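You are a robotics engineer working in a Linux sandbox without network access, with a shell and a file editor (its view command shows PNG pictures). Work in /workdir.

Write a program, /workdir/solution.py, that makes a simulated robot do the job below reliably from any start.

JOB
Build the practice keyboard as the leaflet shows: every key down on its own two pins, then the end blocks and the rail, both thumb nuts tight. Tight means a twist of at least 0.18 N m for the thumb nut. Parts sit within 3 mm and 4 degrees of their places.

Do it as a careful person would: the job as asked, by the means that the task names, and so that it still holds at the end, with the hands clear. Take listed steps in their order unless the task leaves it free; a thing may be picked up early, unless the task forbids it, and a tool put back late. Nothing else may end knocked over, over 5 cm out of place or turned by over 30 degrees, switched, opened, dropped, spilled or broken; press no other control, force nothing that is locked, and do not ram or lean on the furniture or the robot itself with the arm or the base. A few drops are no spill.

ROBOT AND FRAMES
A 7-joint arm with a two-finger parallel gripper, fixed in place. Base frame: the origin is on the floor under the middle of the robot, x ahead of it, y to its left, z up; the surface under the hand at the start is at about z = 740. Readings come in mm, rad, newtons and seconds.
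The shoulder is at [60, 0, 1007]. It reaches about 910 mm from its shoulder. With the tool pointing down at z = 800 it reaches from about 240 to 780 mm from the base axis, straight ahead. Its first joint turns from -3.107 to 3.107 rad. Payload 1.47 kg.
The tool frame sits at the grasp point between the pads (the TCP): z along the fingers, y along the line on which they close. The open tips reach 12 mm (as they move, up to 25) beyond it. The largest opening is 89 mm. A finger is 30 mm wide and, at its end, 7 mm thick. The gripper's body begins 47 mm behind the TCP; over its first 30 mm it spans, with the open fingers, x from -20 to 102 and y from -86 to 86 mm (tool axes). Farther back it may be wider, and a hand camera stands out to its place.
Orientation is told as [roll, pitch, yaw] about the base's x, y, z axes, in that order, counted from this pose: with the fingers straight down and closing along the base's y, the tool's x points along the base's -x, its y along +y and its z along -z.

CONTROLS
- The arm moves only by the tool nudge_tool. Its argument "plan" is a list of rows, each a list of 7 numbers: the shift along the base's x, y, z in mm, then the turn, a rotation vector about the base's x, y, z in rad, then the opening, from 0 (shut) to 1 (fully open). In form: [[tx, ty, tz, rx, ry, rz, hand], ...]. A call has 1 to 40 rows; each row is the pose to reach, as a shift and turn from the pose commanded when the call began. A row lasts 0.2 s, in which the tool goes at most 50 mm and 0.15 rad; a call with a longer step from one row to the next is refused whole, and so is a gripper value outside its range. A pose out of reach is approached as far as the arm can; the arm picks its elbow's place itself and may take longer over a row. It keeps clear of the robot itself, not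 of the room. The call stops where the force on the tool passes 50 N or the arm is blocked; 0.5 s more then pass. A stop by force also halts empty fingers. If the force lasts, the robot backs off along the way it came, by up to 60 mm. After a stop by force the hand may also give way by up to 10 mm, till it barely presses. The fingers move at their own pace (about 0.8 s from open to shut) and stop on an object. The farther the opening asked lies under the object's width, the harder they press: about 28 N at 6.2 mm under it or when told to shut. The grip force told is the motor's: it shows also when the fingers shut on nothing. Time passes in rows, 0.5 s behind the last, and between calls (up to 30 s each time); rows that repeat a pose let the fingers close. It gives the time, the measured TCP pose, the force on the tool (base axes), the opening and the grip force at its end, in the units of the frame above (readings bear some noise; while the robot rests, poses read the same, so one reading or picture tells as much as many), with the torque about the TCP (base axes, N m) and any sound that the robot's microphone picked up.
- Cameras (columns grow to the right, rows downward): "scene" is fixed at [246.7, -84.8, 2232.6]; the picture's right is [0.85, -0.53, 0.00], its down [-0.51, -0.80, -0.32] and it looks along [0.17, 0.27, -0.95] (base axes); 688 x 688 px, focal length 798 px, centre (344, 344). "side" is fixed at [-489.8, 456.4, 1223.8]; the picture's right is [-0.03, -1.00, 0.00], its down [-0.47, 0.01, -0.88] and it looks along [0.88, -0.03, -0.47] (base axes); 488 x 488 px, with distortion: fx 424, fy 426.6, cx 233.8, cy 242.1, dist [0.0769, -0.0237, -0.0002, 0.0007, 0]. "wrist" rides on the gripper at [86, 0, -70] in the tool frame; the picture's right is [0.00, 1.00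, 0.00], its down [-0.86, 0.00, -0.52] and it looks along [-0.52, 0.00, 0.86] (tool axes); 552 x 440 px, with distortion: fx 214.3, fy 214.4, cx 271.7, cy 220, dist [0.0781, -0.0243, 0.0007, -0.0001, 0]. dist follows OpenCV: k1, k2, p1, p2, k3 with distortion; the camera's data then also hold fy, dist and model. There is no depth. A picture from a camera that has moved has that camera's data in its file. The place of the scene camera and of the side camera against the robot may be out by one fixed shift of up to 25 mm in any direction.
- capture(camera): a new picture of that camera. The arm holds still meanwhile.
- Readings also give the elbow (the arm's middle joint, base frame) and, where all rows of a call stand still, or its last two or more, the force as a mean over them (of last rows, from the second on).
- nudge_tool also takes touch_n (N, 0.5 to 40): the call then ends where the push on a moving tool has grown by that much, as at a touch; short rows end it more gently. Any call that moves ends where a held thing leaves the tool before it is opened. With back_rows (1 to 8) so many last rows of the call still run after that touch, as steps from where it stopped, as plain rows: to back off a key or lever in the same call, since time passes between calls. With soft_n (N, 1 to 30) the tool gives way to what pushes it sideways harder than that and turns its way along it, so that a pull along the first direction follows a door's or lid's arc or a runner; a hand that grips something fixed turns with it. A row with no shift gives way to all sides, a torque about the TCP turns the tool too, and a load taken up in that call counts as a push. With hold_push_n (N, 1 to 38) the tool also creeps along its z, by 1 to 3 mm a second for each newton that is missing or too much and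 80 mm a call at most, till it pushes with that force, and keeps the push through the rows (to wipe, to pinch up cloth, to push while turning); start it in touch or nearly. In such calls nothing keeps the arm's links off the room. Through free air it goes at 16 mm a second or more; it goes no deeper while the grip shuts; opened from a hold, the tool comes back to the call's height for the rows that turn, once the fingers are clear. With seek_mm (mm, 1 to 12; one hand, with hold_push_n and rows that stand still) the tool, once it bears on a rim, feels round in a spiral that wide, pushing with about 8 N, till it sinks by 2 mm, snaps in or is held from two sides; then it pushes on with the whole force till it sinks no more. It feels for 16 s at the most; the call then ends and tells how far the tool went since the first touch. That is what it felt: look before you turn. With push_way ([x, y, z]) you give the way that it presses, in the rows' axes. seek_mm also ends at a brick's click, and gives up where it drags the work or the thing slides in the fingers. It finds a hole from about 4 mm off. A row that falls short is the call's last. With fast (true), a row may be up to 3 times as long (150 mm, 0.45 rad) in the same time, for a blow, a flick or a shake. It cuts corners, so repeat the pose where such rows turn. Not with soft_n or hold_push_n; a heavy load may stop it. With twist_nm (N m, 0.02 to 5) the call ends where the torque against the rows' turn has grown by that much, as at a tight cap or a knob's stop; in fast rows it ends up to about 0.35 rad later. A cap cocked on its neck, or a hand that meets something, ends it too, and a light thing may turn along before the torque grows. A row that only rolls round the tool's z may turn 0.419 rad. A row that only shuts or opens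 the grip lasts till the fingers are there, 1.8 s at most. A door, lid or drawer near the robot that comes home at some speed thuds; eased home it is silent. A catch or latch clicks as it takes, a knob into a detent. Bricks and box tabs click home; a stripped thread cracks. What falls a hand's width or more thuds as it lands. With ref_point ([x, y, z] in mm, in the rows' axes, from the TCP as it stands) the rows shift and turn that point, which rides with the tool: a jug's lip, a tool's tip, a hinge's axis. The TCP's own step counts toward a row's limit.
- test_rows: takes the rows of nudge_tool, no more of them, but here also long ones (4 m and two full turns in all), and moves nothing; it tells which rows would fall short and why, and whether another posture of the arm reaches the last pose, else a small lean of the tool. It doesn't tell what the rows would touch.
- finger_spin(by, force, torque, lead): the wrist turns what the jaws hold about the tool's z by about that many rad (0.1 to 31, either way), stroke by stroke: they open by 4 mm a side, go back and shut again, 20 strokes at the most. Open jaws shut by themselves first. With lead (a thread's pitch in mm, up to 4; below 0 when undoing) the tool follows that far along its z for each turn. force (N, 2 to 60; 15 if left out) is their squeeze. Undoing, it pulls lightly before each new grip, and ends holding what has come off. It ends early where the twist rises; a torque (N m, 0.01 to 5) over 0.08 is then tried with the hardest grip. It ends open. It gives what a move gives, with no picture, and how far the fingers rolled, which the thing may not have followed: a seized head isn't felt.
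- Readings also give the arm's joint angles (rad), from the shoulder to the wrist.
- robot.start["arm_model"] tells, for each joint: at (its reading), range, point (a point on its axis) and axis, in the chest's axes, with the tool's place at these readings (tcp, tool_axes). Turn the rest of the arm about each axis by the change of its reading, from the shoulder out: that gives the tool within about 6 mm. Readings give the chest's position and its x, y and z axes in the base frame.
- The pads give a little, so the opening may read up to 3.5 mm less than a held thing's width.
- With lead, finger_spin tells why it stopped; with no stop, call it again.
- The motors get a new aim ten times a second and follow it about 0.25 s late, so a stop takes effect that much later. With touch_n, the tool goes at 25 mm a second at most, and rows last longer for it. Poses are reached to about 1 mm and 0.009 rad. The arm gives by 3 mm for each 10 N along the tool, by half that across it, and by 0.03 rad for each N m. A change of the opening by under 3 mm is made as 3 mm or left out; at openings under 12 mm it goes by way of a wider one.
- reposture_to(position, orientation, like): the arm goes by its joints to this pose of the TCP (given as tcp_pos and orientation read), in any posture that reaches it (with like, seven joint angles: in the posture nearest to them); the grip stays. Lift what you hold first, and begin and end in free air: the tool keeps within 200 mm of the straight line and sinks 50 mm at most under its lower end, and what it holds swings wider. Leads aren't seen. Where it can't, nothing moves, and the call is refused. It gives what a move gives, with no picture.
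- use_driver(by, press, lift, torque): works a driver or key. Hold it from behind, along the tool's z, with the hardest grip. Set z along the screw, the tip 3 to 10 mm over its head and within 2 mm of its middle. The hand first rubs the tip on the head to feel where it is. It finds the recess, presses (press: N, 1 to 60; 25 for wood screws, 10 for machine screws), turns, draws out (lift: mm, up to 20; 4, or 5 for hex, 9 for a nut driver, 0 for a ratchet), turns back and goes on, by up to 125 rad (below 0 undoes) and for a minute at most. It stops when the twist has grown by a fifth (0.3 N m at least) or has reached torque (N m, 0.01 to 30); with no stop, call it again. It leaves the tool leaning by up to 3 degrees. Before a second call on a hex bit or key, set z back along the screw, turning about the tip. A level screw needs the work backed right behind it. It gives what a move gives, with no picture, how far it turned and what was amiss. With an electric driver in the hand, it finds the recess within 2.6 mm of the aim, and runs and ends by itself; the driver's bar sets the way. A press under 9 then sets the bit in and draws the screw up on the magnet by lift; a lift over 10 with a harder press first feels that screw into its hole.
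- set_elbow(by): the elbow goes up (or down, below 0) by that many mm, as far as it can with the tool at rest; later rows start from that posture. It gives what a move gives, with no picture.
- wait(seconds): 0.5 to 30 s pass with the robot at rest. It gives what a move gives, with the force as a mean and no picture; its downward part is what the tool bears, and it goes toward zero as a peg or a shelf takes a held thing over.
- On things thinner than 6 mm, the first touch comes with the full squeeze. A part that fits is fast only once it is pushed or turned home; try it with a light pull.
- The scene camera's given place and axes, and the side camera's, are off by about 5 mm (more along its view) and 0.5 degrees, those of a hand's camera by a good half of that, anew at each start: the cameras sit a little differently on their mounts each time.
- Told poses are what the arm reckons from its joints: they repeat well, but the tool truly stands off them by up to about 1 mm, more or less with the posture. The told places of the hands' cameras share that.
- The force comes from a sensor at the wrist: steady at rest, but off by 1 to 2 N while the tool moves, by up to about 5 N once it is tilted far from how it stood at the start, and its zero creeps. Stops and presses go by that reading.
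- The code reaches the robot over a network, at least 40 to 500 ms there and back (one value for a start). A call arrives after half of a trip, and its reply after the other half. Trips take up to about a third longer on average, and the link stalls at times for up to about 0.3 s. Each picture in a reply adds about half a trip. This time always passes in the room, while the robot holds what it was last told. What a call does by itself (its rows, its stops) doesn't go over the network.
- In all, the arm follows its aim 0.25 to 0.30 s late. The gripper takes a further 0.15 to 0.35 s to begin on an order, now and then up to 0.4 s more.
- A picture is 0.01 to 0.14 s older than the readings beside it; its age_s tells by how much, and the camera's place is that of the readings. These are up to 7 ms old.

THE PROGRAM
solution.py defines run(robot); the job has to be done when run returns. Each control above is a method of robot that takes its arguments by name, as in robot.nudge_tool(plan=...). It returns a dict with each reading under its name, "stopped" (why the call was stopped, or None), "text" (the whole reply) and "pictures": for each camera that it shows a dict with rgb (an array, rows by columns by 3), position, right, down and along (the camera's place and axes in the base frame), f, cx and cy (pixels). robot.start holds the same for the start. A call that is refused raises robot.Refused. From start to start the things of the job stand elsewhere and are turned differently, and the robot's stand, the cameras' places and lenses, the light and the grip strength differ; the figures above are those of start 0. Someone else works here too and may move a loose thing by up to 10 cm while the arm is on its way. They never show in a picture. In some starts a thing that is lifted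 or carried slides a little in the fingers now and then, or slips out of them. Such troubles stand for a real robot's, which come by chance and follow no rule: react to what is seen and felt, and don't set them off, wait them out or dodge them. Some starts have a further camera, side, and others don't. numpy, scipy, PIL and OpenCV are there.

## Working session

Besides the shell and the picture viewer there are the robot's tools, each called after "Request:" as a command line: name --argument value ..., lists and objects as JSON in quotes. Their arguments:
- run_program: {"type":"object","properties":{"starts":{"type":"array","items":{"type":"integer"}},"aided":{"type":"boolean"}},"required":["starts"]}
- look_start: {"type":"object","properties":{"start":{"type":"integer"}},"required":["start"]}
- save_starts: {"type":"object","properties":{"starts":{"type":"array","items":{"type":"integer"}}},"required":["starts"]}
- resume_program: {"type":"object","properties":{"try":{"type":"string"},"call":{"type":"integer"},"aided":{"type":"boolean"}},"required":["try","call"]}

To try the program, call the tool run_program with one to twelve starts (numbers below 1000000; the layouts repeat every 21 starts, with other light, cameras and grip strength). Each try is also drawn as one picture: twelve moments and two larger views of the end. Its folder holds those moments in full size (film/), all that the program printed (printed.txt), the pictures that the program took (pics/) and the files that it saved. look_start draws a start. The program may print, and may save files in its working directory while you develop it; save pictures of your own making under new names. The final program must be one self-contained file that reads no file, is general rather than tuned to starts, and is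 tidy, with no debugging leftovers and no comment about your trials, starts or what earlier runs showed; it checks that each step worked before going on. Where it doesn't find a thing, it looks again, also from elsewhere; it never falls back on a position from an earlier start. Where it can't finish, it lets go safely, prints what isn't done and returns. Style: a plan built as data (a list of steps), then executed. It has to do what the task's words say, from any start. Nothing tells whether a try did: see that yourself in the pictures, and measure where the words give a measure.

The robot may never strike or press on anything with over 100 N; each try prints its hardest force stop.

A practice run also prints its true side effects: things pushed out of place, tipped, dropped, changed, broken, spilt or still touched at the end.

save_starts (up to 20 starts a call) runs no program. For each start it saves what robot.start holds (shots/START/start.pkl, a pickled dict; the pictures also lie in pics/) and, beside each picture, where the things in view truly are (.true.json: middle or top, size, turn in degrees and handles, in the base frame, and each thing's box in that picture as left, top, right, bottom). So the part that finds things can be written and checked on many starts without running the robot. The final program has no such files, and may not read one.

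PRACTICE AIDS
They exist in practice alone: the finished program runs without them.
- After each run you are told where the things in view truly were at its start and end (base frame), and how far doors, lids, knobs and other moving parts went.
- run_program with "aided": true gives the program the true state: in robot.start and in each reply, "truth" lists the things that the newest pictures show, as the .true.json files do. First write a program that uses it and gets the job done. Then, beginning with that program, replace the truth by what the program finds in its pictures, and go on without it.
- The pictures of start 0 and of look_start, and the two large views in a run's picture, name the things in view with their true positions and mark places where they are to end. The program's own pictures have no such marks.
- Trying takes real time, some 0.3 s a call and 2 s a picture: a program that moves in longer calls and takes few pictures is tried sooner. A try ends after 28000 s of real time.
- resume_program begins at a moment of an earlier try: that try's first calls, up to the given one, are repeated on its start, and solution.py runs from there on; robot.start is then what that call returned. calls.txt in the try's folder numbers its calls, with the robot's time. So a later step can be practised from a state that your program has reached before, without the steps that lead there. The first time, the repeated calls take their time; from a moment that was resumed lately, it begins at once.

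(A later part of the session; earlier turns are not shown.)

```bash
cd /workdir && cat src/3_arm.py
```

```text
# ---------------------------------------------------------------------------- the arm

DOWN = np.diag([-1.0, 1.0, -1.0, 1.0])                      # the tool at orientation [0, 0, 0]
FULL_OPENING = 89.0
ROW_SHIFT, ROW_TURN, MOST_ROWS = 45.0, 0.135, 40
CAMERA_MOUNT = pose((86.25, 0, -70), turn_of(np.array([[0, -0.8559, -0.5172], [1, 0, 0], [0, -0.5172, 0.8559]])))


def tip_depth(opening):
    """How far the finger tips reach beyond the TCP; the fingers swing on 55 mm links."""
    return np.sqrt(55.0 ** 2 - (opening / 2 - 9) ** 2) - 30


def hand_boxes(opening):
    """The hand, without its camera, as boxes in the tool frame."""
    inner, tip = opening / 2, tip_depth(opening)
    fingers = [(-16, 16, inner - 0.5, inner + 9, -60, tip + 1), (-21, 21, inner, inner + 16, -60, tip - 18),
               (-24, 24, inner + 2, inner + 44, -80, tip - 40)]
    mirrored = [(x0, x1, -y1, -y0, z0, z1) for x0, x1, y0, y1, z0, z1 in fingers]
    return fingers + mirrored + [(-40, 42, -66, 66, -150, -46)]


@cache
def hand_points(opening, fine=False):
    """Points throughout the hand and its camera; the fine ones also ring the wrist joint, which may be on any side."""
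    boxes = hand_boxes(opening) + [(40, 110, -30, 30, -130, -47), (-50, 50, -50, 50, -260, -150)]
    points = [box_points(box, (box[3] - box[2]) ** 0.6 if fine else 45) for box in boxes]
    return np.vstack(points + [disc(0, 0, -245, radius, 48) for radius in (80, 100, 120) if fine])


def finger_tips(opening):
    return lattice((-15, 15), (-opening / 2 - 7, opening / 2 + 7), [tip_depth(opening)])


class Kinematics:
    """The arm's geometry, to tell beforehand which poses it reaches and how."""

    def __init__(self, start):
        model = start["arm_model"]
        chest = pose(start["chest position"], turn_of(np.array(start["chest axes"]).T))
        self.zero, self.limits = np.array(model["at"]), np.array(model["range"])
        self.points = apply(chest, model["point"])
        self.axes = np.array(model["axis"]) @ chest[:3, :3].T
        self.axes /= norm(self.axes, axis=1, keepdims=True)
        self.tool = chest @ pose(model["tcp"], turn_of(np.array(model["tool_axes"]).T))
        self.shoulder, elbow, wrist = self.points[[1, 3, 5]]
        self.stretch = norm(elbow - self.shoulder) + norm(wrist - elbow)
        x, y, self.wrist_z = apply(inv(self.tool), wrist)
        self.wrist_offset = np.hypot(x, y)

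    def forward(self, joints):
        """The tool's pose, and each joint's point and axis."""
        T, points, axes = np.eye(4), [], []
        for point, axis, angle in zip(self.points, self.axes, joints - self.zero):
            points.append(T[:3, :3] @ point + T[:3, 3])
            axes.append(T[:3, :3] @ axis)
            turn = pose(turn=axis * angle)
            turn[:3, 3] = point - turn[:3, :3] @ point
            T = T @ turn
        return T @ self.tool, np.array(points), np.array(axes)

    def spare_reach(self, T):
        x, y, z = apply(inv(T), self.shoulder)
        return self.stretch - np.hypot(np.hypot(x, y) - self.wrist_offset, z - self.wrist_z)

    def polar(self, T):
        """Bearing and radius from the shoulder, height, wrist twist, and the lean about the tool's x and y."""
        x, y = T[:2, 3] - self.shoulder[:2]
        bearing = np.arctan2(y, x)
        R = T @ DOWN
        axis = np.cross(R[2, :3], (0, 0, 1))
        lean = axis / (norm(axis) + 1e-12) * np.arctan2(norm(axis), R[2, 2])
        twist = wrap(np.pi + bearing - yaw_of(R @ pose(turn=-lean)))
        return np.array([bearing, np.hypot(x, y), T[2, 3], twist, -lean[0], lean[1]])

    def from_polar(self, bearing, radius, height, twist=0.0, lean_x=0.0, lean_y=0.0):
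        return (flat(*self.shoulder[:2], 0, bearing) @ flat(radius, 0, height, np.pi - twist) @ DOWN
                @ pose(turn=(lean_x, lean_y, 0)))

    def solve(self, T):
        """Joint angles that reach T with the elbow well up, or None."""
        if self.spare_reach(T) < 7:
            return None
        bearing, _, _, twist, _, _ = self.polar(T)
        low, high = self.limits[:, 0] + 0.07, self.limits[:, 1] - 0.07
        for last in (twist, twist - np.sign(twist) * 2 * np.pi)[:1 + (abs(twist) > 2.4)]:
            joints = np.clip([bearing, 0.4, 0, 1.5, 0, 1.1, last], low, high)
            for _ in range(50):
                tool, points, axes = self.forward(joints)
                error = np.r_[(T - tool)[:3, 3] / 300, turn_of(T @ inv(tool))]
                if np.abs(error).max() < 1e-3:
                    break
                free = np.array([1, 1, 0.15, 1, 1, 1, 1]) * np.where((joints <= low) | (joints >= high), 0.02, 1)
                rates = np.vstack([np.cross(axes, tool[:3, 3] - points).T / 300, axes.T]) * free
                step = free * (rates.T @ np.linalg.solve(rates @ rates.T + 1e-5 * np.eye(6), error))
                joints = np.clip(joints + step * min(1, 0.4 / np.abs(step).max()), low, high)
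            else:
                continue
            if abs(joints[2]) < 0.9:
                return joints
        return None


class Arm:
    """Moves the tool. tool is where it was measured, aim where it is commanded to be."""

    def __init__(self, robot):
        self.robot = robot
        self.kinematics = Kinematics(robot.start)
        self.hand = 1.0
        self.note(robot.start)

    def note(self, reply):
        self.reply = reply
        self.tool = pose(reply["tcp_pos"], Rotation.from_euler("xyz", reply["orientation"]).as_rotvec()) @ DOWN
        self.aim = self.tool
        self.joints = np.array(reply["joint angles"])
        self.opening = reply["gripper_width"]

    def follow(self, poses, **options):
        """Runs through the poses, a row each; tells whether nothing stopped it."""
        for first in range(0, len(poses), MOST_ROWS):
            rows = poses[first:first + MOST_ROWS]
            plan = [[*map(float, (T - self.aim)[:3, 3]), *map(float, turn_of(T @ inv(self.aim))), self.hand]
                    for T in rows]
            self.note(self.robot.nudge_tool(plan=plan, **options))
            shift, turn = norm((self.tool - rows[-1])[:3, 3]), norm(turn_of(self.tool @ inv(rows[-1])))
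            if self.reply["stopped"] or "out of reach" in self.reply["text"] and (shift > 3 or turn > 0.03):
                return False
            if shift < 2.5 and turn < 0.02:
                self.aim = between(rows[-1], self.tool, 0.25)
        return True

    @staticmethod
    def rows(start, end, step=ROW_SHIFT):
        count = int(max(norm((end - start)[:3, 3]) / step, norm(turn_of(end @ inv(start))) / ROW_TURN)) + 1
        return [between(start, end, (i + 1) / count) for i in range(count)]

    def move(self, *targets, step=ROW_SHIFT):
        """Goes straight from target to target through free air."""
        poses = [self.aim]
        for target in targets:
            poses += self.rows(poses[-1], target, step)
        if not self.follow(poses[1:]):
            raise Trouble(f"a move was stopped: {self.reply['stopped'] or 'out of reach'}")

    def feel_to(self, target, force, step=5.0):
        """Goes straight to the target; tells whether it got there without a touch of that force."""
        return self.follow(self.rows(self.aim, target, step), touch_n=force)

    def rise_to(self, height, step=ROW_SHIFT):
        if self.aim[2, 3] < height - 1:
            self.move(raised(self.aim, height - self.aim[2, 3]), step=step)

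    def settle(self, target, spots, within):
        """Closes in on the target till the spots (tool frame) are that near to their places.

        The arm leaves out steps of under a millimetre or half a degree, so it backs off and
        comes in again, a little differently each time.
        """
        for k in range(14):
            miss = norm((apply(target, spots) - apply(self.tool, spots))[:, :2], axis=1)
            if (miss < np.multiply(within, 1 + 0.05 * k)).all() and abs((self.tool - target)[2, 3]) < 1.2:
                return
            away = pose((2.2 * np.cos(2.4 * k), 2.2 * np.sin(2.4 * k), 1.5)) @ target
            self.move(away @ pose(turn=(0, 0, (0.013 + 0.001 * k) * (-1) ** k)), target, step=10)

    def aim_jaws(self, opening):
        """Sets the opening that the next rows ask for."""
        self.hand = float(np.clip(opening / FULL_OPENING, 0, 1))

    def jaws(self, opening):
        self.aim_jaws(opening)
        self.follow([self.aim] * 2)

    def path(self, target, height, inward):
        """Up to the height, round the shoulder with the wrist inside its range, and down."""
        start, end = self.kinematics.polar(self.aim), self.kinematics.polar(target)
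        start[3] = self.joints[6] + wrap(start[3] - self.joints[6])
        joints = self.kinematics.solve(target)
        if joints is None:
            raise Trouble("a pose is out of reach")
        end[3] = joints[6] + wrap(end[3] - joints[6])
        start[2] = end[2] = max(height, min(start[2], end[2]))
        stations = [start, end]
        if inward:
            radius = max(min(start[1], end[1]) - inward, 300)
            stations[1:1] = [np.r_[s[0], radius, s[2:]] for s in (start, end)]
        poses = self.rows(self.aim, self.kinematics.from_polar(*start))
        for a, b in zip(stations, stations[1:]):
            swing, out, _, twist, *lean = b - a
            turn = abs(swing - twist) + norm(lean)
            count = int(max(np.hypot(swing * max(a[1], b[1]), out) / ROW_SHIFT, turn / ROW_TURN)) + 1
            poses += [self.kinematics.from_polar(*(a + (b - a) * (i + 1) / count)) for i in range(count)]
        return poses + self.rows(poses[-1], target, 25)

    def reposture(self, target, joints):
        orientation = Rotation.from_matrix((target @ DOWN)[:3, :3]).as_euler("xyz")
        try:
            self.note(self.robot.reposture_to(position=target[:3, 3].tolist(), orientation=orientation.tolist(),
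                                              like=joints.tolist()))
        except self.robot.Refused:
            pass

    def solids(self):
        """The arm and the hand as (pose, boxes), for what they hide."""
        points = np.vstack([self.kinematics.forward(self.joints)[1][[0, 1, 3, 5]], apply(self.tool, (0, 0, -100))])
        links = np.vstack([np.linspace(a, b, 6) for a, b in zip(points, points[1:])])
        return [(np.eye(4), [np.repeat(point, 2) + (-85, 85) * 3 for point in links]),
                (self.tool, hand_boxes(self.opening))]
```

```bash
cd /workdir && sed -n 1,470p src/4_build.py
```

```text
# ---------------------------------------------------------------------------- the work

NOMINAL_TABLE = 740.0
HEADROOM = 63.0                 # of the travelling TCP over the studs: what it holds clears them
HOLD = pose(turn=(0, 0, -np.pi / 2)) @ DOWN                 # the tool on a part, camera to the rear
ON_TABLE = (6, 6, 1.0, 0.3, 0.3, 5)                         # how far a pose may be off, as for nudged()
ROUND_ON_TABLE = (6, 6, 1.0, 0.3, 0.3, 0.01)
ON_BED = (3, 3, 0.7, 0.05, 0.05, 1.5)
IN_SEAT = (2, 2, 0.7, 0.3, 0.3, 1.5)
FIRM_IN_JAWS = (0.8, 2, 0.3, 0.2, 0.5, 1)
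LOOSE_IN_JAWS = (0.8, 4, 2, 4, 0.7, 1)
PLAY = 12.0                     # how much wider than a part the jaws open
CROWDED = 0.1                   # the share of the table under the fingers that may look taken up
FOUND = 0.3                     # the least support for a part that lies anyhow
THREAD_TOP, NUT_PITCH, NUT_TORQUE = 64.0, 1.0, 0.28


def cells(spots):
    """The index of the spots in a map of the table."""
    return tuple(np.clip(np.round(spots / GRID).astype(int) + CELLS // 2, 0, CELLS - 1).T)


def grip_on(shape):
    """The tool's pose in the frame of a part that it holds for fitting."""
    return pose((0, shape.grip_y, shape.grip_z + tip_depth(shape.width))) @ HOLD


def end_grip(shape, rest, slack=0.0):
    """The tool's pose in the frame of a part that lies like this, leaning towards its foot; and the width.

    A quarter turn about the line on which the jaws close stands the part on that foot.
    """
    lean, y, beyond = (np.radians(62), 0, 1) if shape is THUMB_NUT else (np.pi / 4, -shape.foot * shape.half_length / 2, 0)
    body = apply(rest, shape.body(2))
    section = body[np.abs(body[:, 1] - y) < 10]
    left, right = section[:, 0].min(), section[:, 0].max()
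    bottom = section[(section[:, 0] < left + 1) | (section[:, 0] > right - 1), 2].min()
    tool = flat(0, 0, 0, np.pi * (shape.foot < 0)) @ pose(turn=(lean + slack, 0, 0)) @ HOLD
    corner = (left + right) / 2, y + shape.foot * beyond, max(bottom + 1, 3)
    tool[:3, 3] = corner - apply(tool, (-15, 0, tip_depth(right - left)))
    return inv(rest) @ tool, right - left


@dataclass(eq=False)
class Grip:
    shape: Shape
    part: np.ndarray            # where the part is before it is taken
    tool: np.ndarray            # where the tool is as the jaws shut
    opening: float              # of the jaws as they come down
    width: float                # of the jaws once they have shut
    sitting: np.ndarray         # the part's pose in the tool frame once it is held
    rest: np.ndarray            # the resting pose that it can be put down in
    traced: bool = False        # whether the camera follows the part's edges in the hand


@dataclass(eq=False)
class Step:
    name: str
    shape: Shape
    seat: np.ndarray            # the part's pose on the key bed
    pin_top: float              # the highest thing that it goes on to
    release: float              # how low its underside has to be before it is let go
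    under_fingers: float        # the highest thing that the finger tips come down over
    doubts: int = 0             # how often it was not found down in its seat


class Builder:
    def __init__(self, robot):
        self.robot, self.arm = robot, Arm(robot)
        self.kinematics = self.arm.kinematics
        pictures = robot.start["pictures"]
        self.green = {name: table_colour(pictures[name]["rgb"]) for name in ("scene", "wrist")}
        self.scene_camera = told_pose(pictures["scene"])
        self.mount = CAMERA_MOUNT
        self.level = NOMINAL_TABLE
        self.bed = self.leaflet = None
        self.table = None                                   # a grid of spots on the table
        self.free = np.zeros((CELLS, CELLS), bool)          # where the table was seen bare
        self.relief = np.zeros((CELLS, CELLS))              # how high the things on the table stand
        self.loose = []                                     # (shape, pose) of parts seen upright on the table
        self.astray = None                                  # (shape, last known pose) of a part that may lie anyhow
        self.done = []                                      # steps whose parts are on the bed
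        self.held = None                                    # the Grip of what is in the hand

    @property
    def skyline(self):
        """The height of the tallest thing on the table but the leaflet."""
        tops = [self.level + STUD_TOP]
        if self.astray:
            tops.append(apply(self.astray[1], self.astray[0].body())[:, 2].max())
        return max(tops)

    def surfaces(self, with_loose):
        """Points on the table and on what is known to stand on it, and their colours."""
        sheet = lattice(np.arange(-LEAFLET_HALF, LEAFLET_HALF, 3), np.arange(0, 1, 0.01))[:, [0, 1, 1]]
        pins = (PINS[:, None] + lattice((-2, 0, 2), (-2, 0, 2), (0, -4, -8))).reshape(-1, 3)
        things = [(np.c_[self.table, np.full(len(self.table), self.level)], "green"), (apply(self.bed, pins), "any")]
        for shape, T in [(KEY_BED, self.bed)] + [(step.shape, self.bed @ step.seat) for step in self.done]:
            things.append((apply(T, shape.skin[0]), shape.skin[2]))
        if with_loose:
            things += [(apply(T, shape.skin[0]), "any") for shape, T in self.loose]
            if self.leaflet is not None:
                things.append((apply(self.leaflet, sheet * (1, LEAFLET_RUN, LEAFLET_RISE)), "any"))
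        return (np.vstack([points for points, _ in things]),
                np.concatenate([np.broadcast_to(np.array(colours, object), len(points)) for points, colours in things]))

    def map_relief(self, with_loose):
        points, _ = self.surfaces(with_loose)
        self.relief[:] = 0
        np.maximum.at(self.relief, cells(points[:, :2]), points[:, 2])

    # ------------------------------------------------------------------ looking

    def scene_view(self):
        picture = self.robot.capture(camera="scene")["pictures"]["scene"]
        view = View(picture, self.scene_camera, self.green["scene"])
        view.solids += self.arm.solids()
        return view

    def wrist_view(self):
        picture = self.robot.capture(camera="wrist")["pictures"]["wrist"]
        tool = told_pose(picture) @ inv(CAMERA_MOUNT)       # its axes are told more finely than the tool's
        tool[:3, 3] = self.arm.tool[:3, 3]
        self.arm.tool = tool
        view = View(picture, tool @ self.mount, self.green["wrist"], tool)
        view.solids.append((tool, hand_boxes(self.arm.opening)))
        return view

    def aimed_at(self, point, twist, lean, distance):
        """The tool pose from which the wrist camera looks at the point, or None if it can't be had."""
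        bearing = self.kinematics.polar(pose(point))[0]
        tool = self.kinematics.from_polar(bearing, 0, 0, twist, 0, lean)
        tool[:3, 3] += point - apply(tool @ self.mount, (0, 0, distance))
        return tool if tool[2, 3] > self.skyline + 38 and self.can_take(tool) else None

    def lookouts(self):
        """Goes to one high place over the table after another, to see it from elsewhere."""
        middle = self.kinematics.polar(pose(np.r_[self.table.mean(0), 0]))[0]
        for swing, radius in ((0.75, 380), (-0.75, 380), (0, 330), (0.75, 600), (-0.75, 600), (0.35, 480), (-0.35, 480)):
            tool = self.kinematics.from_polar(middle + swing, radius, self.level + 310, lean_y=0.45)
            if self.can_take(tool):
                self.travel(tool)
                yield

    def survey(self):
        """Finds the leaflet and the key bed, and calibrates both cameras on the bed."""
        scene = self.scene_view()
        self.table = table_spots(scene, self.level)
        best, places = 0, self.lookouts()
        while True:
            score, leaflet = find_leaflet(scene, self.level, self.table[(self.table % 24 == 8).all(1)])
            if score > max(best, 0.7):
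                best, self.leaflet = score, leaflet
            beds = search(scene, KEY_BED, self.level, self.table)
            if beds and best > 0.88:
                break
            if next(places, "none left"):
                if beds:
                    break
                raise Trouble("the key bed is not to be seen")
            scene = self.scene_view()
        self.bed = beds[0][1]
        self.straighten()
        self.calibrate_wrist()
        rough = self.bed @ inv(beds[0][1]) @ scene.camera

        def arrange(x):
            scene.camera = self.bed @ nudged(x) @ inv(self.bed) @ rough
            return self.bed

        arm, scene.solids = scene.solids, []
        adjust([scene], KEY_BED, arrange, (5, 5, 20, 0.8, 0.8, 2), (4, 2.5, 1.5))
        self.scene_camera, scene.solids = scene.camera, arm
        self.table = table_spots(scene, self.level)
        score, leaflet = find_leaflet(scene, self.level, self.table[(self.table % 24 == 8).all(1)])
        if score > 0.7:
            self.leaflet = leaflet
        self.remember(scene, self.table)
        self.note_free(scene)

    def spot_bed(self, view, within):
        """The key bed's pose by a search of a wrist view, or None."""
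        spots = self.bed[:2, 3] + lattice(*[np.arange(-within, within + 1, 5)] * 2)
        for level in self.level + np.array([0, 15, -15, 30, -30, 50, -50]):
            for _, T in search(view, KEY_BED, level, spots)[:1]:
                T, share = refine(view, KEY_BED, T, (8, 8, 12, 0.7, 0.7, 4), (10, 6, 4, 2.5, 1.5))
                if share > 0.5:
                    return T
        return None

    def calibrate_wrist(self):
        """Finds how the wrist camera sits on the hand, and the bed's pose, from several sides."""
        views, seen = [], []
        for twist, lean in ((-2.3, 0), (-1.3, 0.45), (-0.4, -0.1), (0.4, 0.4), (1.3, 0), (2.3, 0.45)):
            aims = (self.aimed_at(apply(self.bed, (0, 0, BOARD_TOP)), twist, lean, distance)
                    for distance in range(210, 400, 20))
            tool = next((aim for aim in aims if aim is not None), None)
            if tool is None:
                continue
            self.travel(tool)
            view = self.wrist_view()
            bed = self.spot_bed(view, 150)
            if bed is not None:
                self.bed = levelled(bed, bed[2, 3])
                views.append(view)
                seen.append(inv(view.camera) @ bed)
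        if len(views) < 4:
            raise Trouble("the wrist camera does not see the key bed well enough")
        rough = self.bed

        def arrange(x):
            for view in views:
                view.camera = view.tool @ CAMERA_MOUNT @ nudged(x[:6])
            return rough @ nudged(np.r_[x[6:9], 0, 0, x[9]])

        def mismatch(x):
            bed, corners = arrange(x), KEY_BED.body(300)
            return np.r_[np.concatenate([(apply(view.camera @ T, corners) - apply(bed, corners)).ravel()
                                         for view, T in zip(views, seen)]), x[:6] / 3]

        guess = least_squares(mismatch, np.zeros(10), loss="soft_l1").x
        self.bed, x, share = adjust(views, KEY_BED, lambda x: arrange(guess + x),
                                    (3, 3, 3, 0.5, 0.5, 0.5, 3, 3, 3, 1), (4, 2.5, 1.5, 1.5))
        if share < 0.5:
            raise Trouble("the wrist camera's views of the key bed do not agree")
        self.mount = CAMERA_MOUNT @ nudged((guess + x)[:6])
        self.level = self.bed[2, 3]

    def on_bed(self, T, margin=0):
        x, y, _ = np.abs(apply(inv(self.bed), T[:3, 3]))
        return x < 130 + margin and y < 103 + margin

    def remember(self, view, spots, shapes=None):
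        """Notes the loose parts that the view shows, in place of older sightings of them."""
        shapes = shapes or [*WHITE_KEYS.values(), BLACK_KEY, END_BLOCK, RAIL, THUMB_NUT]
        found = [(shape, T) for shape, T in find_parts(view, shapes, self.level, spots) if not self.on_bed(T)]
        self.loose = found + [(shape, T) for shape, T in self.loose if all(apart(T, new) > 20 for _, new in found)]

    def sightings(self, shape):
        """Where a part of this shape was seen; when these give out, it looks again and from elsewhere."""
        def noted():
            while any(kind is shape for kind, _ in self.loose):
                index = min((i for i, (kind, _) in enumerate(self.loose) if kind is shape),
                            key=lambda i: apart(self.loose[i][1], self.bed))
                yield self.loose.pop(index)[1]

        yield from noted()
        self.remember(self.scene_view(), self.table)
        yield from noted()
        for _ in self.lookouts():
            self.remember(self.scene_view(), self.table)
            yield from noted()
        for _ in self.lookouts():
            self.remember(self.wrist_view(), self.table, [shape])
            yield from noted()

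    def measure_loose(self, view, shape, near):
        """The exact pose of the part that lies nearest to a sighting, or None."""
        spots = near[:2, 3] + lattice(*[np.arange(-180, 181, 3)] * 2)
        found = [(kind, T) for kind, T in find_parts(view, [shape], self.level, spots) if not self.on_bed(T)]
        for T in sorted((T for kind, T in found if kind is shape), key=lambda T: apart(T, near)):
            ways = [T, T @ flat(0, 0, 0, np.pi)] if shape is END_BLOCK else [T]
            fits = [refine(view, shape, way, ON_TABLE) for way in ways]
            if shape is END_BLOCK:
                bore = np.array(disc(0, 58.1, 31, 2))
                fits = [fit for fit in fits if view.chance_at("hole", apply(fit[0], bore)).mean() > 0.25] or [(T, 0)]
                fits.sort(key=lambda fit: -view.chance_at("hole", apply(fit[0], bore)).mean())
            T, share = fits[0]
            if share > 0.45:
                return levelled(T, self.level)
        return None

    def measure_held(self, view):
        """Measures how the part sits between the fingers, where it may have slid; tells whether the view shows it."""
        shape, guess = self.held.shape, self.held.sitting
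        edges = in_sight(view, shape, view.tool @ guess).sum()
        T, firm = refine(view, shape, view.tool @ guess, FIRM_IN_JAWS, (6, 3, 1.5, 1.5))
        best = max(firm + 0.12, 0.5)
        starts = lattice((0, -8, 8, -16, 16), (0, -5, -10), (0, -0.09, 0.09, -0.2, 0.2, -0.35, 0.35))
        for along, up, pitch in sorted(starts, key=lambda start: norm(start * (1, 0.8, 70))):
            if firm > 0.72 or best > max(0.8, firm + 0.12):
                break
            slid = pose((along, 0, -up), (0, pitch, 0)) @ guess
            seen, share = refine(view, shape, view.tool @ slid, LOOSE_IN_JAWS, (9, 5, 2.5, 1.5, 1.5))
            share *= min(in_sight(view, shape, seen).sum() / max(edges, 1), 1)
            if share > best:
                self.held.sitting, best = inv(view.tool) @ seen, share + 0.03
        if self.held.sitting is guess and firm > 0.55:
            # The grip tells height and pitch better than a picture does: only the hole's line of sight is taken.
            seen = inv(view.tool) @ T
            hole, eye, up = (0, shape.holes[0], shape.height), self.mount[:3, 3], guess[:3, 2]
            sight, seen = apply(seen, hole) - eye, guess @ flat(0, 0, 0, yaw_of(inv(guess) @ seen))
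            expected = apply(seen, hole) - eye
            seen[:3, 3] += sight * (expected @ up) / (sight @ up) - expected
            self.held.sitting = seen
        return self.held.sitting is not guess

    def measure_bed(self, view):
        """Follows the key bed, which is loose and may have been moved; tells whether the view shows it."""
        keyboard = assembled((step.shape, step.seat) for step in self.done)

        def guesses():
            yield self.bed, (3, 2, 1.5, 1.5)
            yield self.bed, (12, 8, 5, 3, 2, 1.5)
            spots = self.bed[:2, 3] + lattice(*[np.arange(-150, 151, 7)] * 2)
            yield search_bed(view, keyboard, self.level, spots)[1], (10, 6, 4, 2.5, 1.5, 1.5)

        for guess, reaches in guesses():
            T, share = refine(view, keyboard, raised(guess, self.level - guess[2, 3]), ON_BED, reaches)
            if share > 0.62:
                self.bed = levelled(T, T[2, 3])
                return True
        return False

    def find_bed(self):
        """Finds the key bed again, from farther off and from several sides."""
        for twist, lean in ((0, 0), (1.5, 0.2), (-1.5, 0.2), (2.6, 0), (0, 0.4)):
            aims = (self.aimed_at(self.bed[:3, 3], twist, lean, distance) for distance in (330, 290, 380))
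            tool = next((aim for aim in aims if aim is not None), None)
            if tool is not None:
                self.travel(tool)
                if self.measure_bed(self.wrist_view()):
                    return
        raise Trouble("the key bed is not to be seen")

    def look_around(self, point):
        """Wrist views of the point from up to four sides."""
        views, eyes = [], []
        for distance, lean in product((230, 290, 360), (-0.15, -0.4, 0.1, 0.4, 0.9)):
            for twist in (0.8, 2.3, -0.8, -2.3, 0, 1.55, -1.55):
                tool = self.aimed_at(point, twist, lean, distance) if len(eyes) < 4 else None
                if tool is not None:
                    eye = apply(tool, self.mount[:3, 3]) - point
                    if all(norm(eye / norm(eye) - other) > 0.55 for _, other, _ in eyes):
                        eyes.append((twist, eye / norm(eye), tool))
        self.arm.aim_jaws(FULL_OPENING)
        for _, _, tool in sorted(eyes, key=lambda eye: eye[0] * np.sign(-self.arm.joints[6])):
            self.travel(tool)
            views.append(self.wrist_view())
        return views

    def suspects(self, shape):
        """Places where the scene camera shows something of this shape's colours that is not accounted for."""
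        for _ in self.lookouts():
            clues = Clues(self.scene_view(), *self.surfaces(True))
            strength = np.zeros((CELLS, CELLS), np.float32)
            strength[cells(self.table)] = clues.for_any_of(shape, np.c_[self.table, np.full(len(self.table), self.level + 10)])
            strength = cv2.GaussianBlur(np.maximum(strength, 0), (0, 0), shape.half_length / GRID / 3)[cells(self.table)]
            for _ in range(2):
                spot = self.table[strength.argmax()]
                strength[norm(self.table - spot, axis=1) < 150] = 0
                yield flat(*spot, self.level)

    def find_astray(self):
        """The pose of the part that has gone astray, however it lies, and a view of it."""
        shape, last = self.astray
        for near in chain([last], islice(self.suspects(shape), 6)):
            for _ in range(3):
                views = self.look_around(np.r_[near[:2, 3], self.level + 15])
                if len(views) < 2:
                    break
                any(self.measure_bed(view) for view in views if apart(near, self.bed) < 300)
                known = self.surfaces(True)
                score, T = find_anyhow([Clues(view, *known) for view in views], shape, near, self.level)
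                if score < FOUND:
                    break
                if apart(T, near) < 70:
                    self.astray = shape, T
                    return T, max(views, key=lambda view: -view.camera[2, 2])
                near = T
        raise Trouble(f"the {shape.name} is nowhere to be seen")

    # ------------------------------------------------------------------ getting about

    def clearance(self, points):
        """How far the points stay from the leaflet."""
        if self.leaflet is None:
            return np.inf
        x, y, z = apply(inv(self.leaflet), points).T
        before = (z * LEAFLET_RUN - y * LEAFLET_RISE) / np.hypot(LEAFLET_RUN, LEAFLET_RISE)
        return np.max([np.abs(x) - LEAFLET_HALF, before, z - LEAFLET_RISE, y - LEAFLET_RUN - 60], axis=0).min()

    def can_take(self, tool, opening=FULL_OPENING, margin=15):
        """Whether the arm reaches the pose and stays clear of the leaflet in it."""
        if self.clearance(apply(tool, hand_points(round(opening)))) < margin:
            return False
        joints = self.kinematics.solve(tool)
        if joints is None:
            return False
        elbow, wrist = self.kinematics.forward(joints)[1][[3, 5]]
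        return self.clearance(np.linspace(elbow, wrist, 6)) > 75

    def carried_points(self):
        """Points of the hand and of what it holds, in the tool frame."""
        if not self.held:
            return hand_points(FULL_OPENING)
        return np.vstack([hand_points(round(self.arm.opening)), apply(self.held.sitting, self.held.shape.body())])

    def free_way(self, target):
        """The rows of the shortest way to the pose that is clear of the leaflet and high over the studs."""
        points, ends = self.carried_points(), (self.arm.aim, target)
        wanted = min(25, *(self.clearance(apply(T, points)) - 3 for T in ends))
        hanging = max(T[2, 3] - apply(T, points)[:, 2].min() for T in self.arm.path(target, 0, 0))
        height = self.skyline + max(HEADROOM, 18 + hanging)
        for extra, inward in ((0, 0), (0, 40), (0, 100), (60, 0), (60, 100), (0, 200), (0, 400), (200, 0), (200, 200)):
            poses = self.arm.path(target, height + extra, inward)
            if all(self.clearance(apply(T, points)) > wanted and self.kinematics.spare_reach(T) > 2 for T in poses):
                return poses
        raise Trouble("no free way was found")

    def straighten(self):
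        """Brings the elbow back up where the arm has swung it far aside; tells whether it did."""
        bearing, radius, height, twist, *lean = self.kinematics.polar(self.arm.aim)
        points, twist = self.carried_points(), np.clip(twist, -2.8, 2.8)
        joints = self.kinematics.solve(self.kinematics.from_polar(bearing, radius, height, twist, *lean))
        if joints is None or np.abs(joints - self.arm.joints)[[0, 2, 4]].max() < 0.8:
            return False
        for lift, reach in product((20, 60, 120, 200), (radius, 420)):
            tool = self.kinematics.from_polar(bearing, reach, height + lift, twist, *lean)
            joints = self.kinematics.solve(tool)
            if joints is None:
                continue
            swept = np.vstack([apply(self.kinematics.forward(between_joints)[0], points)
                               for between_joints in np.linspace(self.arm.joints, joints, 12)])
            if swept[:, 2].min() > self.skyline + 10 and self.clearance(swept) > 15:
                break
        else:
            tool = self.kinematics.from_polar(bearing, 430, self.level + LEAFLET_RISE + 110, twist)
            joints = self.kinematics.solve(tool)
            if joints is None or not self.arm.follow(self.free_way(tool)):
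                return False
        self.arm.reposture(tool, joints)
        return True

    def travel(self, target):
        """Takes the tool, and what it holds, to the pose."""
        for last in (False, False, True):
            arrived = self.arm.follow(self.free_way(target))
            if self.arm.reply["stopped"]:
                raise Trouble(f"the way was cut short: {self.arm.reply['stopped']}")
            if (last or not self.straighten()) and arrived:
                return
        raise Trouble("the arm does not get there")

    # ------------------------------------------------------------------ picking up

    def over(self, tool):
        """The pose at travel height from which the tool comes down to this one."""
        station = self.kinematics.polar(tool)
        station[2] = max(station[2] + 45, self.skyline + HEADROOM)
        while self.kinematics.spare_reach(self.kinematics.from_polar(*station)) < 9 and station[1] > 400:
            station[1] -= 5
        return self.kinematics.from_polar(*station)

    def crowding(self, view, T):
        """Gives the function that tells how much of the table under the low parts of a hand near T is taken up."""
        spots = np.c_[T[:2, 3] + lattice(*[np.arange(-300, 301, 4)] * 2), np.full(151 ** 2, self.level)]
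        green = spots[view.chance_at("green", spots) > 0.9, :2]
        table = Delaunay(cv2.convexHull(green.astype(np.float32))[:, 0])

        def share(tool, opening):
            points = apply(tool, np.vstack([box_points(box, 6) for box in hand_boxes(opening + 3)[:6]]))
            points = points[points[:, 2] < self.level + 33]
            points[:, 2] = self.level
            counted = view.shows(points) & (table.find_simplex(points[:, :2]) >= 0)
            return np.mean(counted * view.chance_at("not green", points))

        return share
```

```bash
cd /workdir && sed -n 470,920p src/4_build.py
```

```text
    def can_grip(self, tool, opening):
        """Whether the hand can come down to the pose without meeting the keyboard or the leaflet."""
        points = apply(tool, hand_points(round(opening), True))
        return ((points[:, 2] > self.relief[cells(points[:, :2])]).all()
                and all(self.can_take(T, opening, 8) for T in (tool, raised(tool, 35), self.over(tool))))

    def handy_grips(self, shape, T, rest=UPRIGHT):
        """The grips that bring a part that rests like this a step nearer to its seat.

        An upright part is taken as it is fitted; one that has toppled is taken so that it can be
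        stood on its foot; one that stands is taken so that it can be laid down upright. The nut
        is turned by a little less, as the hand is so near the table, and tips the rest of the way.
        """
        slack = np.radians(10) * (shape is THUMB_NUT)
        if rest is UPRIGHT:
            tool, width, play, goal, most_twist = grip_on(shape), shape.width, PLAY, UPRIGHT, np.pi
            sitting = inv(tool)
        elif rest is shape.standing:
            (tool, width), play, goal, most_twist = end_grip(shape, UPRIGHT, slack), 2 * PLAY, UPRIGHT, 2.6
            sitting = inv(end_grip(shape, UPRIGHT)[0])
        else:
            (tool, width), play, goal, most_twist = end_grip(shape, rest), PLAY, shape.standing, 2.6
            sitting = inv(end_grip(shape, rest, slack)[0])
        ways = [(abs(self.kinematics.polar(way @ tool)[3]), way) for way in shape.ways(T) if tilt_of(way @ inv(rest)) < 0.05]
        return (Grip(shape, way, way @ tool, width + play, width, sitting, goal)
                for twist, way in sorted(ways, key=lambda way: way[0])
                if twist <= most_twist and self.can_grip(way @ tool, width + play))

    def reaching_grip(self, shape, T, rest, crowding):
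        """A grip just to move a part that is too far off, hemmed in, or on top of something.

        The hand takes it by an end and leans; where that is not enough it comes a little askew,
        and the jaws turn the part as they shut.
        """
        place, body = T @ inv(rest), apply(rest, shape.body(4))
        end, holds = max(body[:, 1].max() - 20, 0), []
        for y in sorted({0, end / 3, -end / 3, 2 * end / 3, end, -end}, key=abs):
            section = body[np.abs(body[:, 1] - y) < 15]
            (left, _, bottom), (right, _, top) = section.min(0), section.max(0)
            depths = np.linspace(max(bottom + 3.5, top - 28), top - 6, 1 if place[2, 3] < self.level + 1 else 3)
            holds += [((left + right) / 2, y, z, right - left) for z in depths]
        holds.sort(key=lambda hold: round(hold[2] / 4))
        if shape is THUMB_NUT and abs(rest[2, 2]) > 0.9:
            turns, rolls, skews = np.arange(0, 2 * np.pi, np.pi / 12), [0], [0]
        else:
            turns, rolls, skews = (0, np.pi), np.radians(np.arange(-15, 16, 5)), np.radians(np.arange(-42, 43, 7))
        roll_scale = 0.14 if shape is BLACK_KEY else 0.2
        tilts = sorted(product(np.radians(np.arange(0, 61, 6)), rolls, skews),
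                       key=lambda tilt: norm(np.divide(tilt, (0.9, roll_scale, 0.4))))
        best, least, patience = None, np.inf, 300
        for (lean, roll, skew), (x, y, z, width), turn in product(tilts, holds, turns):
            def placed(roll, skew):
                tool = flat(0, 0, 0, turn + skew) @ pose(turn=(0, roll, 0)) @ pose(turn=(lean, 0, 0)) @ HOLD
                tool[:2, 3] = (x, y) - apply(tool, (-5, 0, tip_depth(width) - 8))[:2]
                tool[2, 3] = z - apply(tool, finger_tips(width))[:, 2].min()
                return tool

            tool = placed(roll, skew)
            if self.kinematics.spare_reach(raised(place @ tool, 35)) < 9:
                continue
            across, sideways, depth = apply(inv(tool), body).T
            sideways = sideways[(np.abs(across) < 22) & (depth < tip_depth(width) + 2)]
            opening = max(np.ptp(sideways), width) + PLAY
            if opening > FULL_OPENING:
                continue
            tool = place @ tool @ pose((0, (sideways.max() + sideways.min()) / 2, 0))
            tool = raised(tool, max(0, self.level + 3 - apply(tool, finger_tips(opening))[:, 2].min()))
            taken_up = crowding(tool, opening)
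            if taken_up < least - 0.03 and self.can_grip(tool, opening):
                best, least = Grip(shape, T, tool, opening, width, inv(placed(0, 0)) @ rest, rest), taken_up
            patience -= best is not None
            if least < CROWDED or not patience:
                break
        if best is None:
            raise Trouble("it lies out of reach")
        return best

    def examine(self, shape, T):
        """Looks closely at a sighting; gives the part's exact pose, or None if it isn't there, and the view."""
        self.arm.aim_jaws(FULL_OPENING)
        for _ in range(3):
            grip = next(self.handy_grips(shape, T), None)
            if grip:
                tool = self.over(grip.tool)
            else:
                aims = (self.aimed_at(T[:3, 3], twist, lean, distance) for distance in (220, 260, 310, 380)
                        for twist, lean in ((0, 0.55), (0, 0.8), (0, 1.0), (0, 1.2), (2.7, 0), (-2.7, 0), (1.6, 0), (-1.6, 0)))
                tool = next((aim for aim in aims if aim is not None), None)
                if tool is None:
                    return None, None
            self.travel(tool)
            view = self.wrist_view()
            found = self.measure_loose(view, shape, T)
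            if found is None or apart(found, T) < 20 and (shape is not END_BLOCK or found[:2, 1] @ T[:2, 1] > 0):
                break
            T = found
        return found, view

    def locate(self, shape):
        """The exact pose of an upright part of this shape, and a view of it."""
        first = None
        for sighting in self.sightings(shape):
            first = sighting if first is None else first
            T, view = self.examine(shape, sighting)
            if T is not None:
                return T, view
        self.astray = shape, self.bed if first is None else first
        raise Trouble(f"no {shape.name} is to be seen upright on the table")

    def take(self, grip):
        """Shuts the jaws on a part and lifts it."""
        shape, tool, loose = grip.shape, grip.tool, self.loose
        least, most, grip.traced = 6, grip.opening - 4, not self.astray
        self.arm.aim_jaws(grip.opening)
        if grip.traced:
            self.loose = [(shape, grip.part)] + loose
        self.travel(self.over(tool))
        if grip.traced:
            self.arm.move(raised(tool, 35), step=25)
            seen, share = refine(self.wrist_view(), shape, grip.part, ROUND_ON_TABLE if shape is THUMB_NUT else ON_TABLE)
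            if share < 0.45:
                raise Trouble("it is no longer where it was seen")
            tool = levelled(seen, self.level) @ inv(grip.part) @ tool
            self.arm.move(raised(tool, 33), step=10)
            least, most = grip.width - 5.5, max(grip.width + 2.5, grip.opening - PLAY - 2)
        if not self.arm.feel_to(tool, 6):
            raise Trouble("the fingers met something on their way down")
        self.arm.jaws(0)
        if not least < self.arm.opening < most:
            raise Trouble(f"the grip is {self.arm.opening:.0f} mm wide instead of {grip.width:.0f}")
        grip.sitting = pose((inv(tool) @ self.arm.tool)[:3, 3] * (-1, 0, -1)) @ grip.sitting
        if self.astray and not self.arm.feel_to(raised(self.arm.aim, 30), 8):
            raise Trouble("it does not come up freely")
        self.held, self.loose, self.astray = grip, loose, None
        self.arm.move(raised(self.arm.aim, 10), step=5)
        self.arm.move(raised(tool, 42), self.over(tool), step=25)
        self.held_view()

    def held_view(self):
        """A wrist view, and whether the held part could be measured in it."""
        view = self.wrist_view()
        if self.arm.opening < 6:
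            raise Trouble("it has slipped out of the fingers")
        measured = self.held.traced and self.measure_held(view)
        view.solids.append((view.tool @ self.held.sitting, grown(self.held.shape.boxes, 3)))
        return view, measured

    def note_free(self, view, near=None):
        """Notes which spots of the table the view shows bare and which taken up."""
        spots = self.table if near is None else self.table[norm(self.table - near[:2, 3], axis=1) < 170]
        points = np.c_[spots, np.full(len(spots), self.level)]
        shown = view.shows(points)
        self.free[cells(spots[shown])] = view.chance_at("green", points[shown]) > 0.5

    def free_spot(self):
        """The held part's pose at a bare place of the table where it can be put down and then taken handily."""
        shape, sitting, rest = self.held.shape, self.held.sitting, self.held.rest
        half_width, half_length, _ = np.abs(apply(rest, shape.body())).max(0)
        wanted, farthest = (90, 590) if rest is shape.standing else (30, 680)
        free = self.free.copy()
        free[cells(apply(self.bed, box_points((-135, 135, -108, 108, 0, 0), 2))[:, :2])] = False
        room = cv2.distanceTransform(cv2.medianBlur(free.astype(np.uint8), 3), cv2.DIST_L2, 5) * GRID - half_width
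        radii = norm(self.table - self.kinematics.shoulder[:2], axis=1)
        middles = self.table[(radii > 330) & (radii < farthest) & (room[cells(self.table)] > 12)
                             & (self.table % (2 * GRID) == 0).all(1)]
        places = np.vstack([np.c_[middles, np.full(len(middles), yaw)] for yaw in np.arange(0, 2 * np.pi, np.pi / 18)])
        along = np.c_[-np.sin(places[:, 2]), np.cos(places[:, 2])]
        margin = np.min([room[cells(places[:, :2] + y * along)] for y in np.linspace(-1, 1, 13) * half_length], axis=0)
        bearing = np.arctan2(*(places[:, :2] - self.kinematics.shoulder[:2]).T[::-1])
        twist = wrap(np.pi + bearing - places[:, 2] - yaw_of(rest @ inv(sitting) @ DOWN))
        costs = (750 * np.maximum(1 - margin / wanted, 0) + 70 * np.abs(twist)
                 + 0.6 * norm(places[:, :2] - self.arm.tool[:2, 3], axis=1))
        order = np.argsort(costs)
        for index in np.r_[order[:1500:3], order[1500:40000:47]]:
            T = flat(*places[index, :2], self.level, places[index, 2]) @ rest
            if (margin[index] > 12 and self.can_grip(T @ inv(sitting), self.held.width + PLAY)
                    and next(self.handy_grips(shape, T, rest), None)):
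                return T
        raise Trouble("there is no free place to put it down")

    def put_down(self):
        """Puts the held part down on a bare place of the table; gives its pose there."""
        shape = self.held.shape
        scene = self.scene_view()
        scene.solids.append((self.arm.tool @ self.held.sitting, grown(shape.boxes, 8)))
        self.note_free(scene)
        spot = self.free_spot()
        for _ in range(8):
            self.travel(self.over(spot @ inv(self.held.sitting)))
            self.note_free(self.held_view()[0], spot)
            planned, spot = spot, self.free_spot()
            if apart(spot, planned) > 40:
                continue
            tool = spot @ inv(self.held.sitting)
            self.travel(self.over(tool))
            if self.arm.feel_to(raised(tool, 25), 4):
                self.arm.feel_to(raised(tool, -6), 4, 1.5)
            down = (self.arm.tool - tool)[2, 3] < 11
            if down:
                self.arm.jaws(self.arm.opening + PLAY)
                self.held, self.astray = None, (shape, spot)
            self.arm.move(raised(self.arm.aim, 25), self.over(tool), step=15)
            if down:
                return spot
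            self.free[cells(apply(spot, shape.body(2))[:, :2])] = False
            spot = self.free_spot()
        raise Trouble("it can't be put down")

    def best_grip(self, shape, T, rest, view):
        """A handy grip on a part on the table if there is one with room for the fingers, else a reaching one."""
        view.solids.append((T, grown(shape.boxes, 3)))
        crowding = self.crowding(view, T)
        for grip in self.handy_grips(shape, T, rest):
            if crowding(grip.tool, grip.opening) < CROWDED:
                return grip, True
        return self.reaching_grip(shape, T, rest, crowding), False

    def pick(self, shape):
        """Takes a part of this shape in the grip that it is fitted with."""
        for _ in range(3):
            self.map_relief(False)
            T, view = self.locate(shape)
            grip, handy = self.best_grip(shape, T, UPRIGHT, view)
            self.take(grip)
            if handy:
                return
            self.loose.insert(0, (shape, self.put_down()))
            self.astray = None
        raise Trouble("it can't be taken in the grip that it is fitted with")

    def retrieve(self, step):
        """Sets the part that has gone astray upright on the table; or tells that it is on its pins after all."""
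        shape = step.shape
        for _ in range(7):
            T, view = self.find_astray()
            proud = np.clip((T - self.bed @ step.seat)[2, 3], 0, step.release - step.seat[2, 3] + 4)
            if step.doubts < 3 and min(shape.distance(way, raised(self.bed @ step.seat, proud)) for way in shape.ways(T)) < 4:
                return True
            self.map_relief(True)
            rests = [UPRIGHT, shape.standing, *shape.lying[1:]]
            _, rest, T = min(((tilt_of(way @ inv(rest)) + 0.04 * rank, rest, way) for rank, rest in enumerate(rests)
                              for way in shape.ways(T)), key=lambda option: option[0])
            on_table = levelled(T @ inv(rest), self.level) @ rest
            if shape.distance(T, on_table) > 6.5:
                grip = self.reaching_grip(shape, T, rest, lambda tool, opening: 0)
            elif rest is UPRIGHT:
                self.loose.insert(0, (shape, on_table))
                self.astray = None
                return False
            else:
                grip, _ = self.best_grip(shape, on_table, rest, view)
            self.take(grip)
            T = self.put_down()
            if grip.rest is shape.standing:
                for grip in islice(self.handy_grips(shape, T, grip.rest), 1):
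                    self.take(grip)
                    self.put_down()
        raise Trouble("it can't be set upright")

    # ------------------------------------------------------------------ fitting

    def tool_for(self, step, height):
        """The tool's pose that has the held part over its seat with its underside at this height."""
        return self.bed @ raised(step.seat, height - step.seat[2, 3]) @ inv(self.held.sitting)

    def held_height(self):
        """How high over the bed the held part's underside is, at the higher of its holes."""
        holes = [(0, y, 0) for y in self.held.shape.holes]
        return apply(inv(self.bed) @ self.arm.tool @ self.held.sitting, holes)[:, 2].max()

    def hover(self, step, height):
        """Holds the part over its seat, and measures the part and the bed in one picture."""
        for _ in range(6):
            target = self.tool_for(step, height)
            if apart(target, self.arm.aim) > 8:
                self.travel(self.tool_for(step, STUD_TOP + 14))
                target = self.arm.aim
            elif not self.arm.feel_to(target, 6):
                raise Trouble("something is in its way over the key bed")
            view, measured = self.held_view()
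            if not measured:
                raise Trouble("it is not to be seen between the fingers")
            if not self.measure_bed(view):
                self.find_bed()
            elif self.held_height() < height + 8 and apart(self.tool_for(step, height), target) < 8:
                return
        raise Trouble("the key bed does not stay where it is")

    def lower(self, step):
        """Lowers the held part on its pins as far as the fingers can go; where it meets a pin, it tries beside."""
        shape = step.shape
        step.seat = min((way for way in shape.ways(step.seat) if tilt_of(way) < 0.1),
                        key=lambda seat: abs(self.kinematics.polar(self.bed @ seat @ HOLD)[3]))
        hover = step.pin_top + 4
        holes = np.array([(0, y, 0) for y in shape.holes])
        for k in range(12):
            self.hover(step, hover)
            sitting = self.held.sitting
            if tilt_of(grip_on(shape) @ sitting) > 0.1:
                raise Trouble("it has turned in the fingers")
            radius = 0.6 * np.sqrt(k)
            aside = flat(radius * np.sin(2.4 * k), radius * np.cos(2.4 * k), 0, 0.002 * radius * (k % 3 - 1))
            target = self.tool_for(step, hover) @ sitting @ aside @ inv(sitting)
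            self.arm.settle(target, apply(sitting, holes), (0.4, 0.5)[:len(holes)])
            tips = apply(inv(sitting), finger_tips(self.arm.opening))[:, 2].min()
            lowest = max(step.release, step.under_fingers + 1.5 - tips)
            beyond = 6 * (shape is THUMB_NUT)
            unhindered = self.arm.feel_to(raised(self.arm.aim, lowest - beyond - self.held_height()), 4.5, 1.2)
            if self.held_height() < lowest + 2.5 and not (beyond and unhindered):
                self.held_view()
                if self.held_height() < lowest + 3.5:
                    return
            self.arm.move(raised(self.arm.aim, hover - apply(inv(self.bed) @ self.arm.tool, sitting[:3, 3])[2]), step=4)
            if beyond and unhindered:
                raise Trouble("it does not meet the thread")
        raise Trouble("it does not go on to its pins")

    def tighten(self):
        """Spins the nut between the jaws down till it has twice stood up to the full twist."""
        firm = 0
        for _ in range(10):
            self.arm.note(self.robot.finger_spin(by=31, torque=NUT_TORQUE, lead=NUT_PITCH))
            firm = firm + 1 if "torque asked for" in (self.arm.reply["stopped"] or "") else 0
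            if firm == 2:
                return
        raise Trouble("it does not get tight")

    def let_go(self):
        self.arm.jaws(self.arm.opening + 6)
        self.arm.move(raised(self.arm.aim, 20), step=10)
        self.arm.aim_jaws(FULL_OPENING)
        self.arm.rise_to(self.skyline + HEADROOM)

    def press_home(self, step):
        """Presses the part down with the shut fingers; gives how high it then stands over its seat."""
        top = max(box[5] for box in step.shape.boxes)
        home = self.bed @ step.seat @ pose((0, 0, top + tip_depth(0))) @ HOLD
        self.arm.aim_jaws(0)
        self.travel(self.over(home))
        self.arm.move(raised(home, 30), step=12)
        for force in (5, 15):
            self.arm.feel_to(raised(home, -4), force, 3)
            proud = (self.arm.tool - home)[2, 3]
            if proud < 1.8:
                break
        self.arm.move(raised(home, 30), step=10)
        return proud

    def seen_in_place(self, step):
        view = self.wrist_view()
        view.solids.append((self.bed @ step.seat, grown(step.shape.boxes, 1)))
        if not self.measure_bed(view):
            return False
        view.solids.pop()
        seat = self.bed @ step.seat
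        T, share = refine(view, step.shape, seat, IN_SEAT)
        holes = [(0, y, 0) for y in step.shape.holes]
        return share > 0.5 and norm((apply(T, holes) - apply(seat, holes))[:, :2], axis=1).max() < 2.5

    def fit(self, step):
        self.lower(step)
        self.held, self.astray = None, (step.shape, self.bed @ step.seat)
        if step.shape is THUMB_NUT:
            self.tighten()
        self.let_go()
        if not self.seen_in_place(step):
            raise Trouble("it is not seen in its seat")

    def resume_tightening(self, step):
        """Takes up a nut again that is on its stud."""
        tool = self.bed @ step.seat @ grip_on(THUMB_NUT)
        tool[2, 3] += max((self.astray[1] - self.bed @ step.seat)[2, 3], 0)
        self.arm.aim_jaws(THUMB_NUT.width + PLAY)
        self.travel(self.over(tool))
        if not self.arm.feel_to(tool, 6):
            raise Trouble("the fingers met something on their way down")
        self.tighten()
        self.let_go()

    def recover(self):
        """After a trouble: frees the hand and takes it up out of the way."""
        if self.held:
            self.arm.jaws(0)
            if self.arm.opening > 6:
                self.arm.rise_to(self.skyline + HEADROOM, 10)
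                self.put_down()
                return
            shape, T = self.held.shape, self.arm.tool @ self.held.sitting
            self.held, self.astray = None, (shape, levelled(T, self.level))
        self.arm.jaws(min(self.arm.opening + PLAY, FULL_OPENING))
        self.arm.rise_to(self.skyline + HEADROOM, 15)

    def carry_out(self, step):
        """Does the step, with new tries after troubles; tells whether it is done."""
        for attempt in range(10):
            try:
                if attempt:
                    self.recover()
                if not (self.astray and self.retrieve(step)):
                    self.pick(step.shape)
                    self.fit(step)
                elif step.shape is THUMB_NUT:
                    self.resume_tightening(step)
                if abs(self.press_home(step)) > 2.6:
                    step.doubts += 1
                    raise Trouble("it is not felt down in its seat")
                self.astray = None
                self.done.append(step)
                return True
            except (Trouble, self.robot.Refused) as trouble:
                print(f"{step.name}: {trouble}")
        return False


def key_step(name, shape, x, under_fingers):
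    rear_hole = shape.half_length - 12
    return Step(name, shape, flat(x, REAR_PIN_Y - rear_hole, FELT_TOP), REAR_PIN_TOP, FELT_TOP + 1, under_fingers)


def make_plan():
    """The leaflet's steps, in its order."""
    keys_top, black_top, blocks_top = FELT_TOP + 20, FELT_TOP + 31.2, BOARD_TOP + 31
    white = zip(WHITE_KEYS.values(), WHITE_X)
    black = zip(("C", "D", "F", "G", "A"), BLACK_X)
    sides = (("left", -STUD_X), ("right", STUD_X))
    return [
        *(key_step(f"key {key.name}", key, x, keys_top if key.name in ("F", "high C") else FELT_TOP) for key, x in white),
        *(key_step(f"key {name} sharp", BLACK_KEY, x, keys_top) for name, x in black),
        *(Step(f"{side} end block", END_BLOCK, flat(x, -0.3, BOARD_TOP), STUD_TOP, BOARD_TOP + 1, keys_top) for side, x in sides),
        Step("rail", RAIL, flat(0, STUD_Y, blocks_top, np.pi / 2), STUD_TOP, blocks_top + 1, black_top),
        *(Step(f"{side} thumb nut", THUMB_NUT, flat(x, STUD_Y, blocks_top + 12), STUD_TOP, THREAD_TOP, blocks_top + 12)
          for side, x in sides),
    ]


def run(robot):
    builder = Builder(robot)
    builder.survey()
    for step in make_plan():
        if not builder.carry_out(step):
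            return
```

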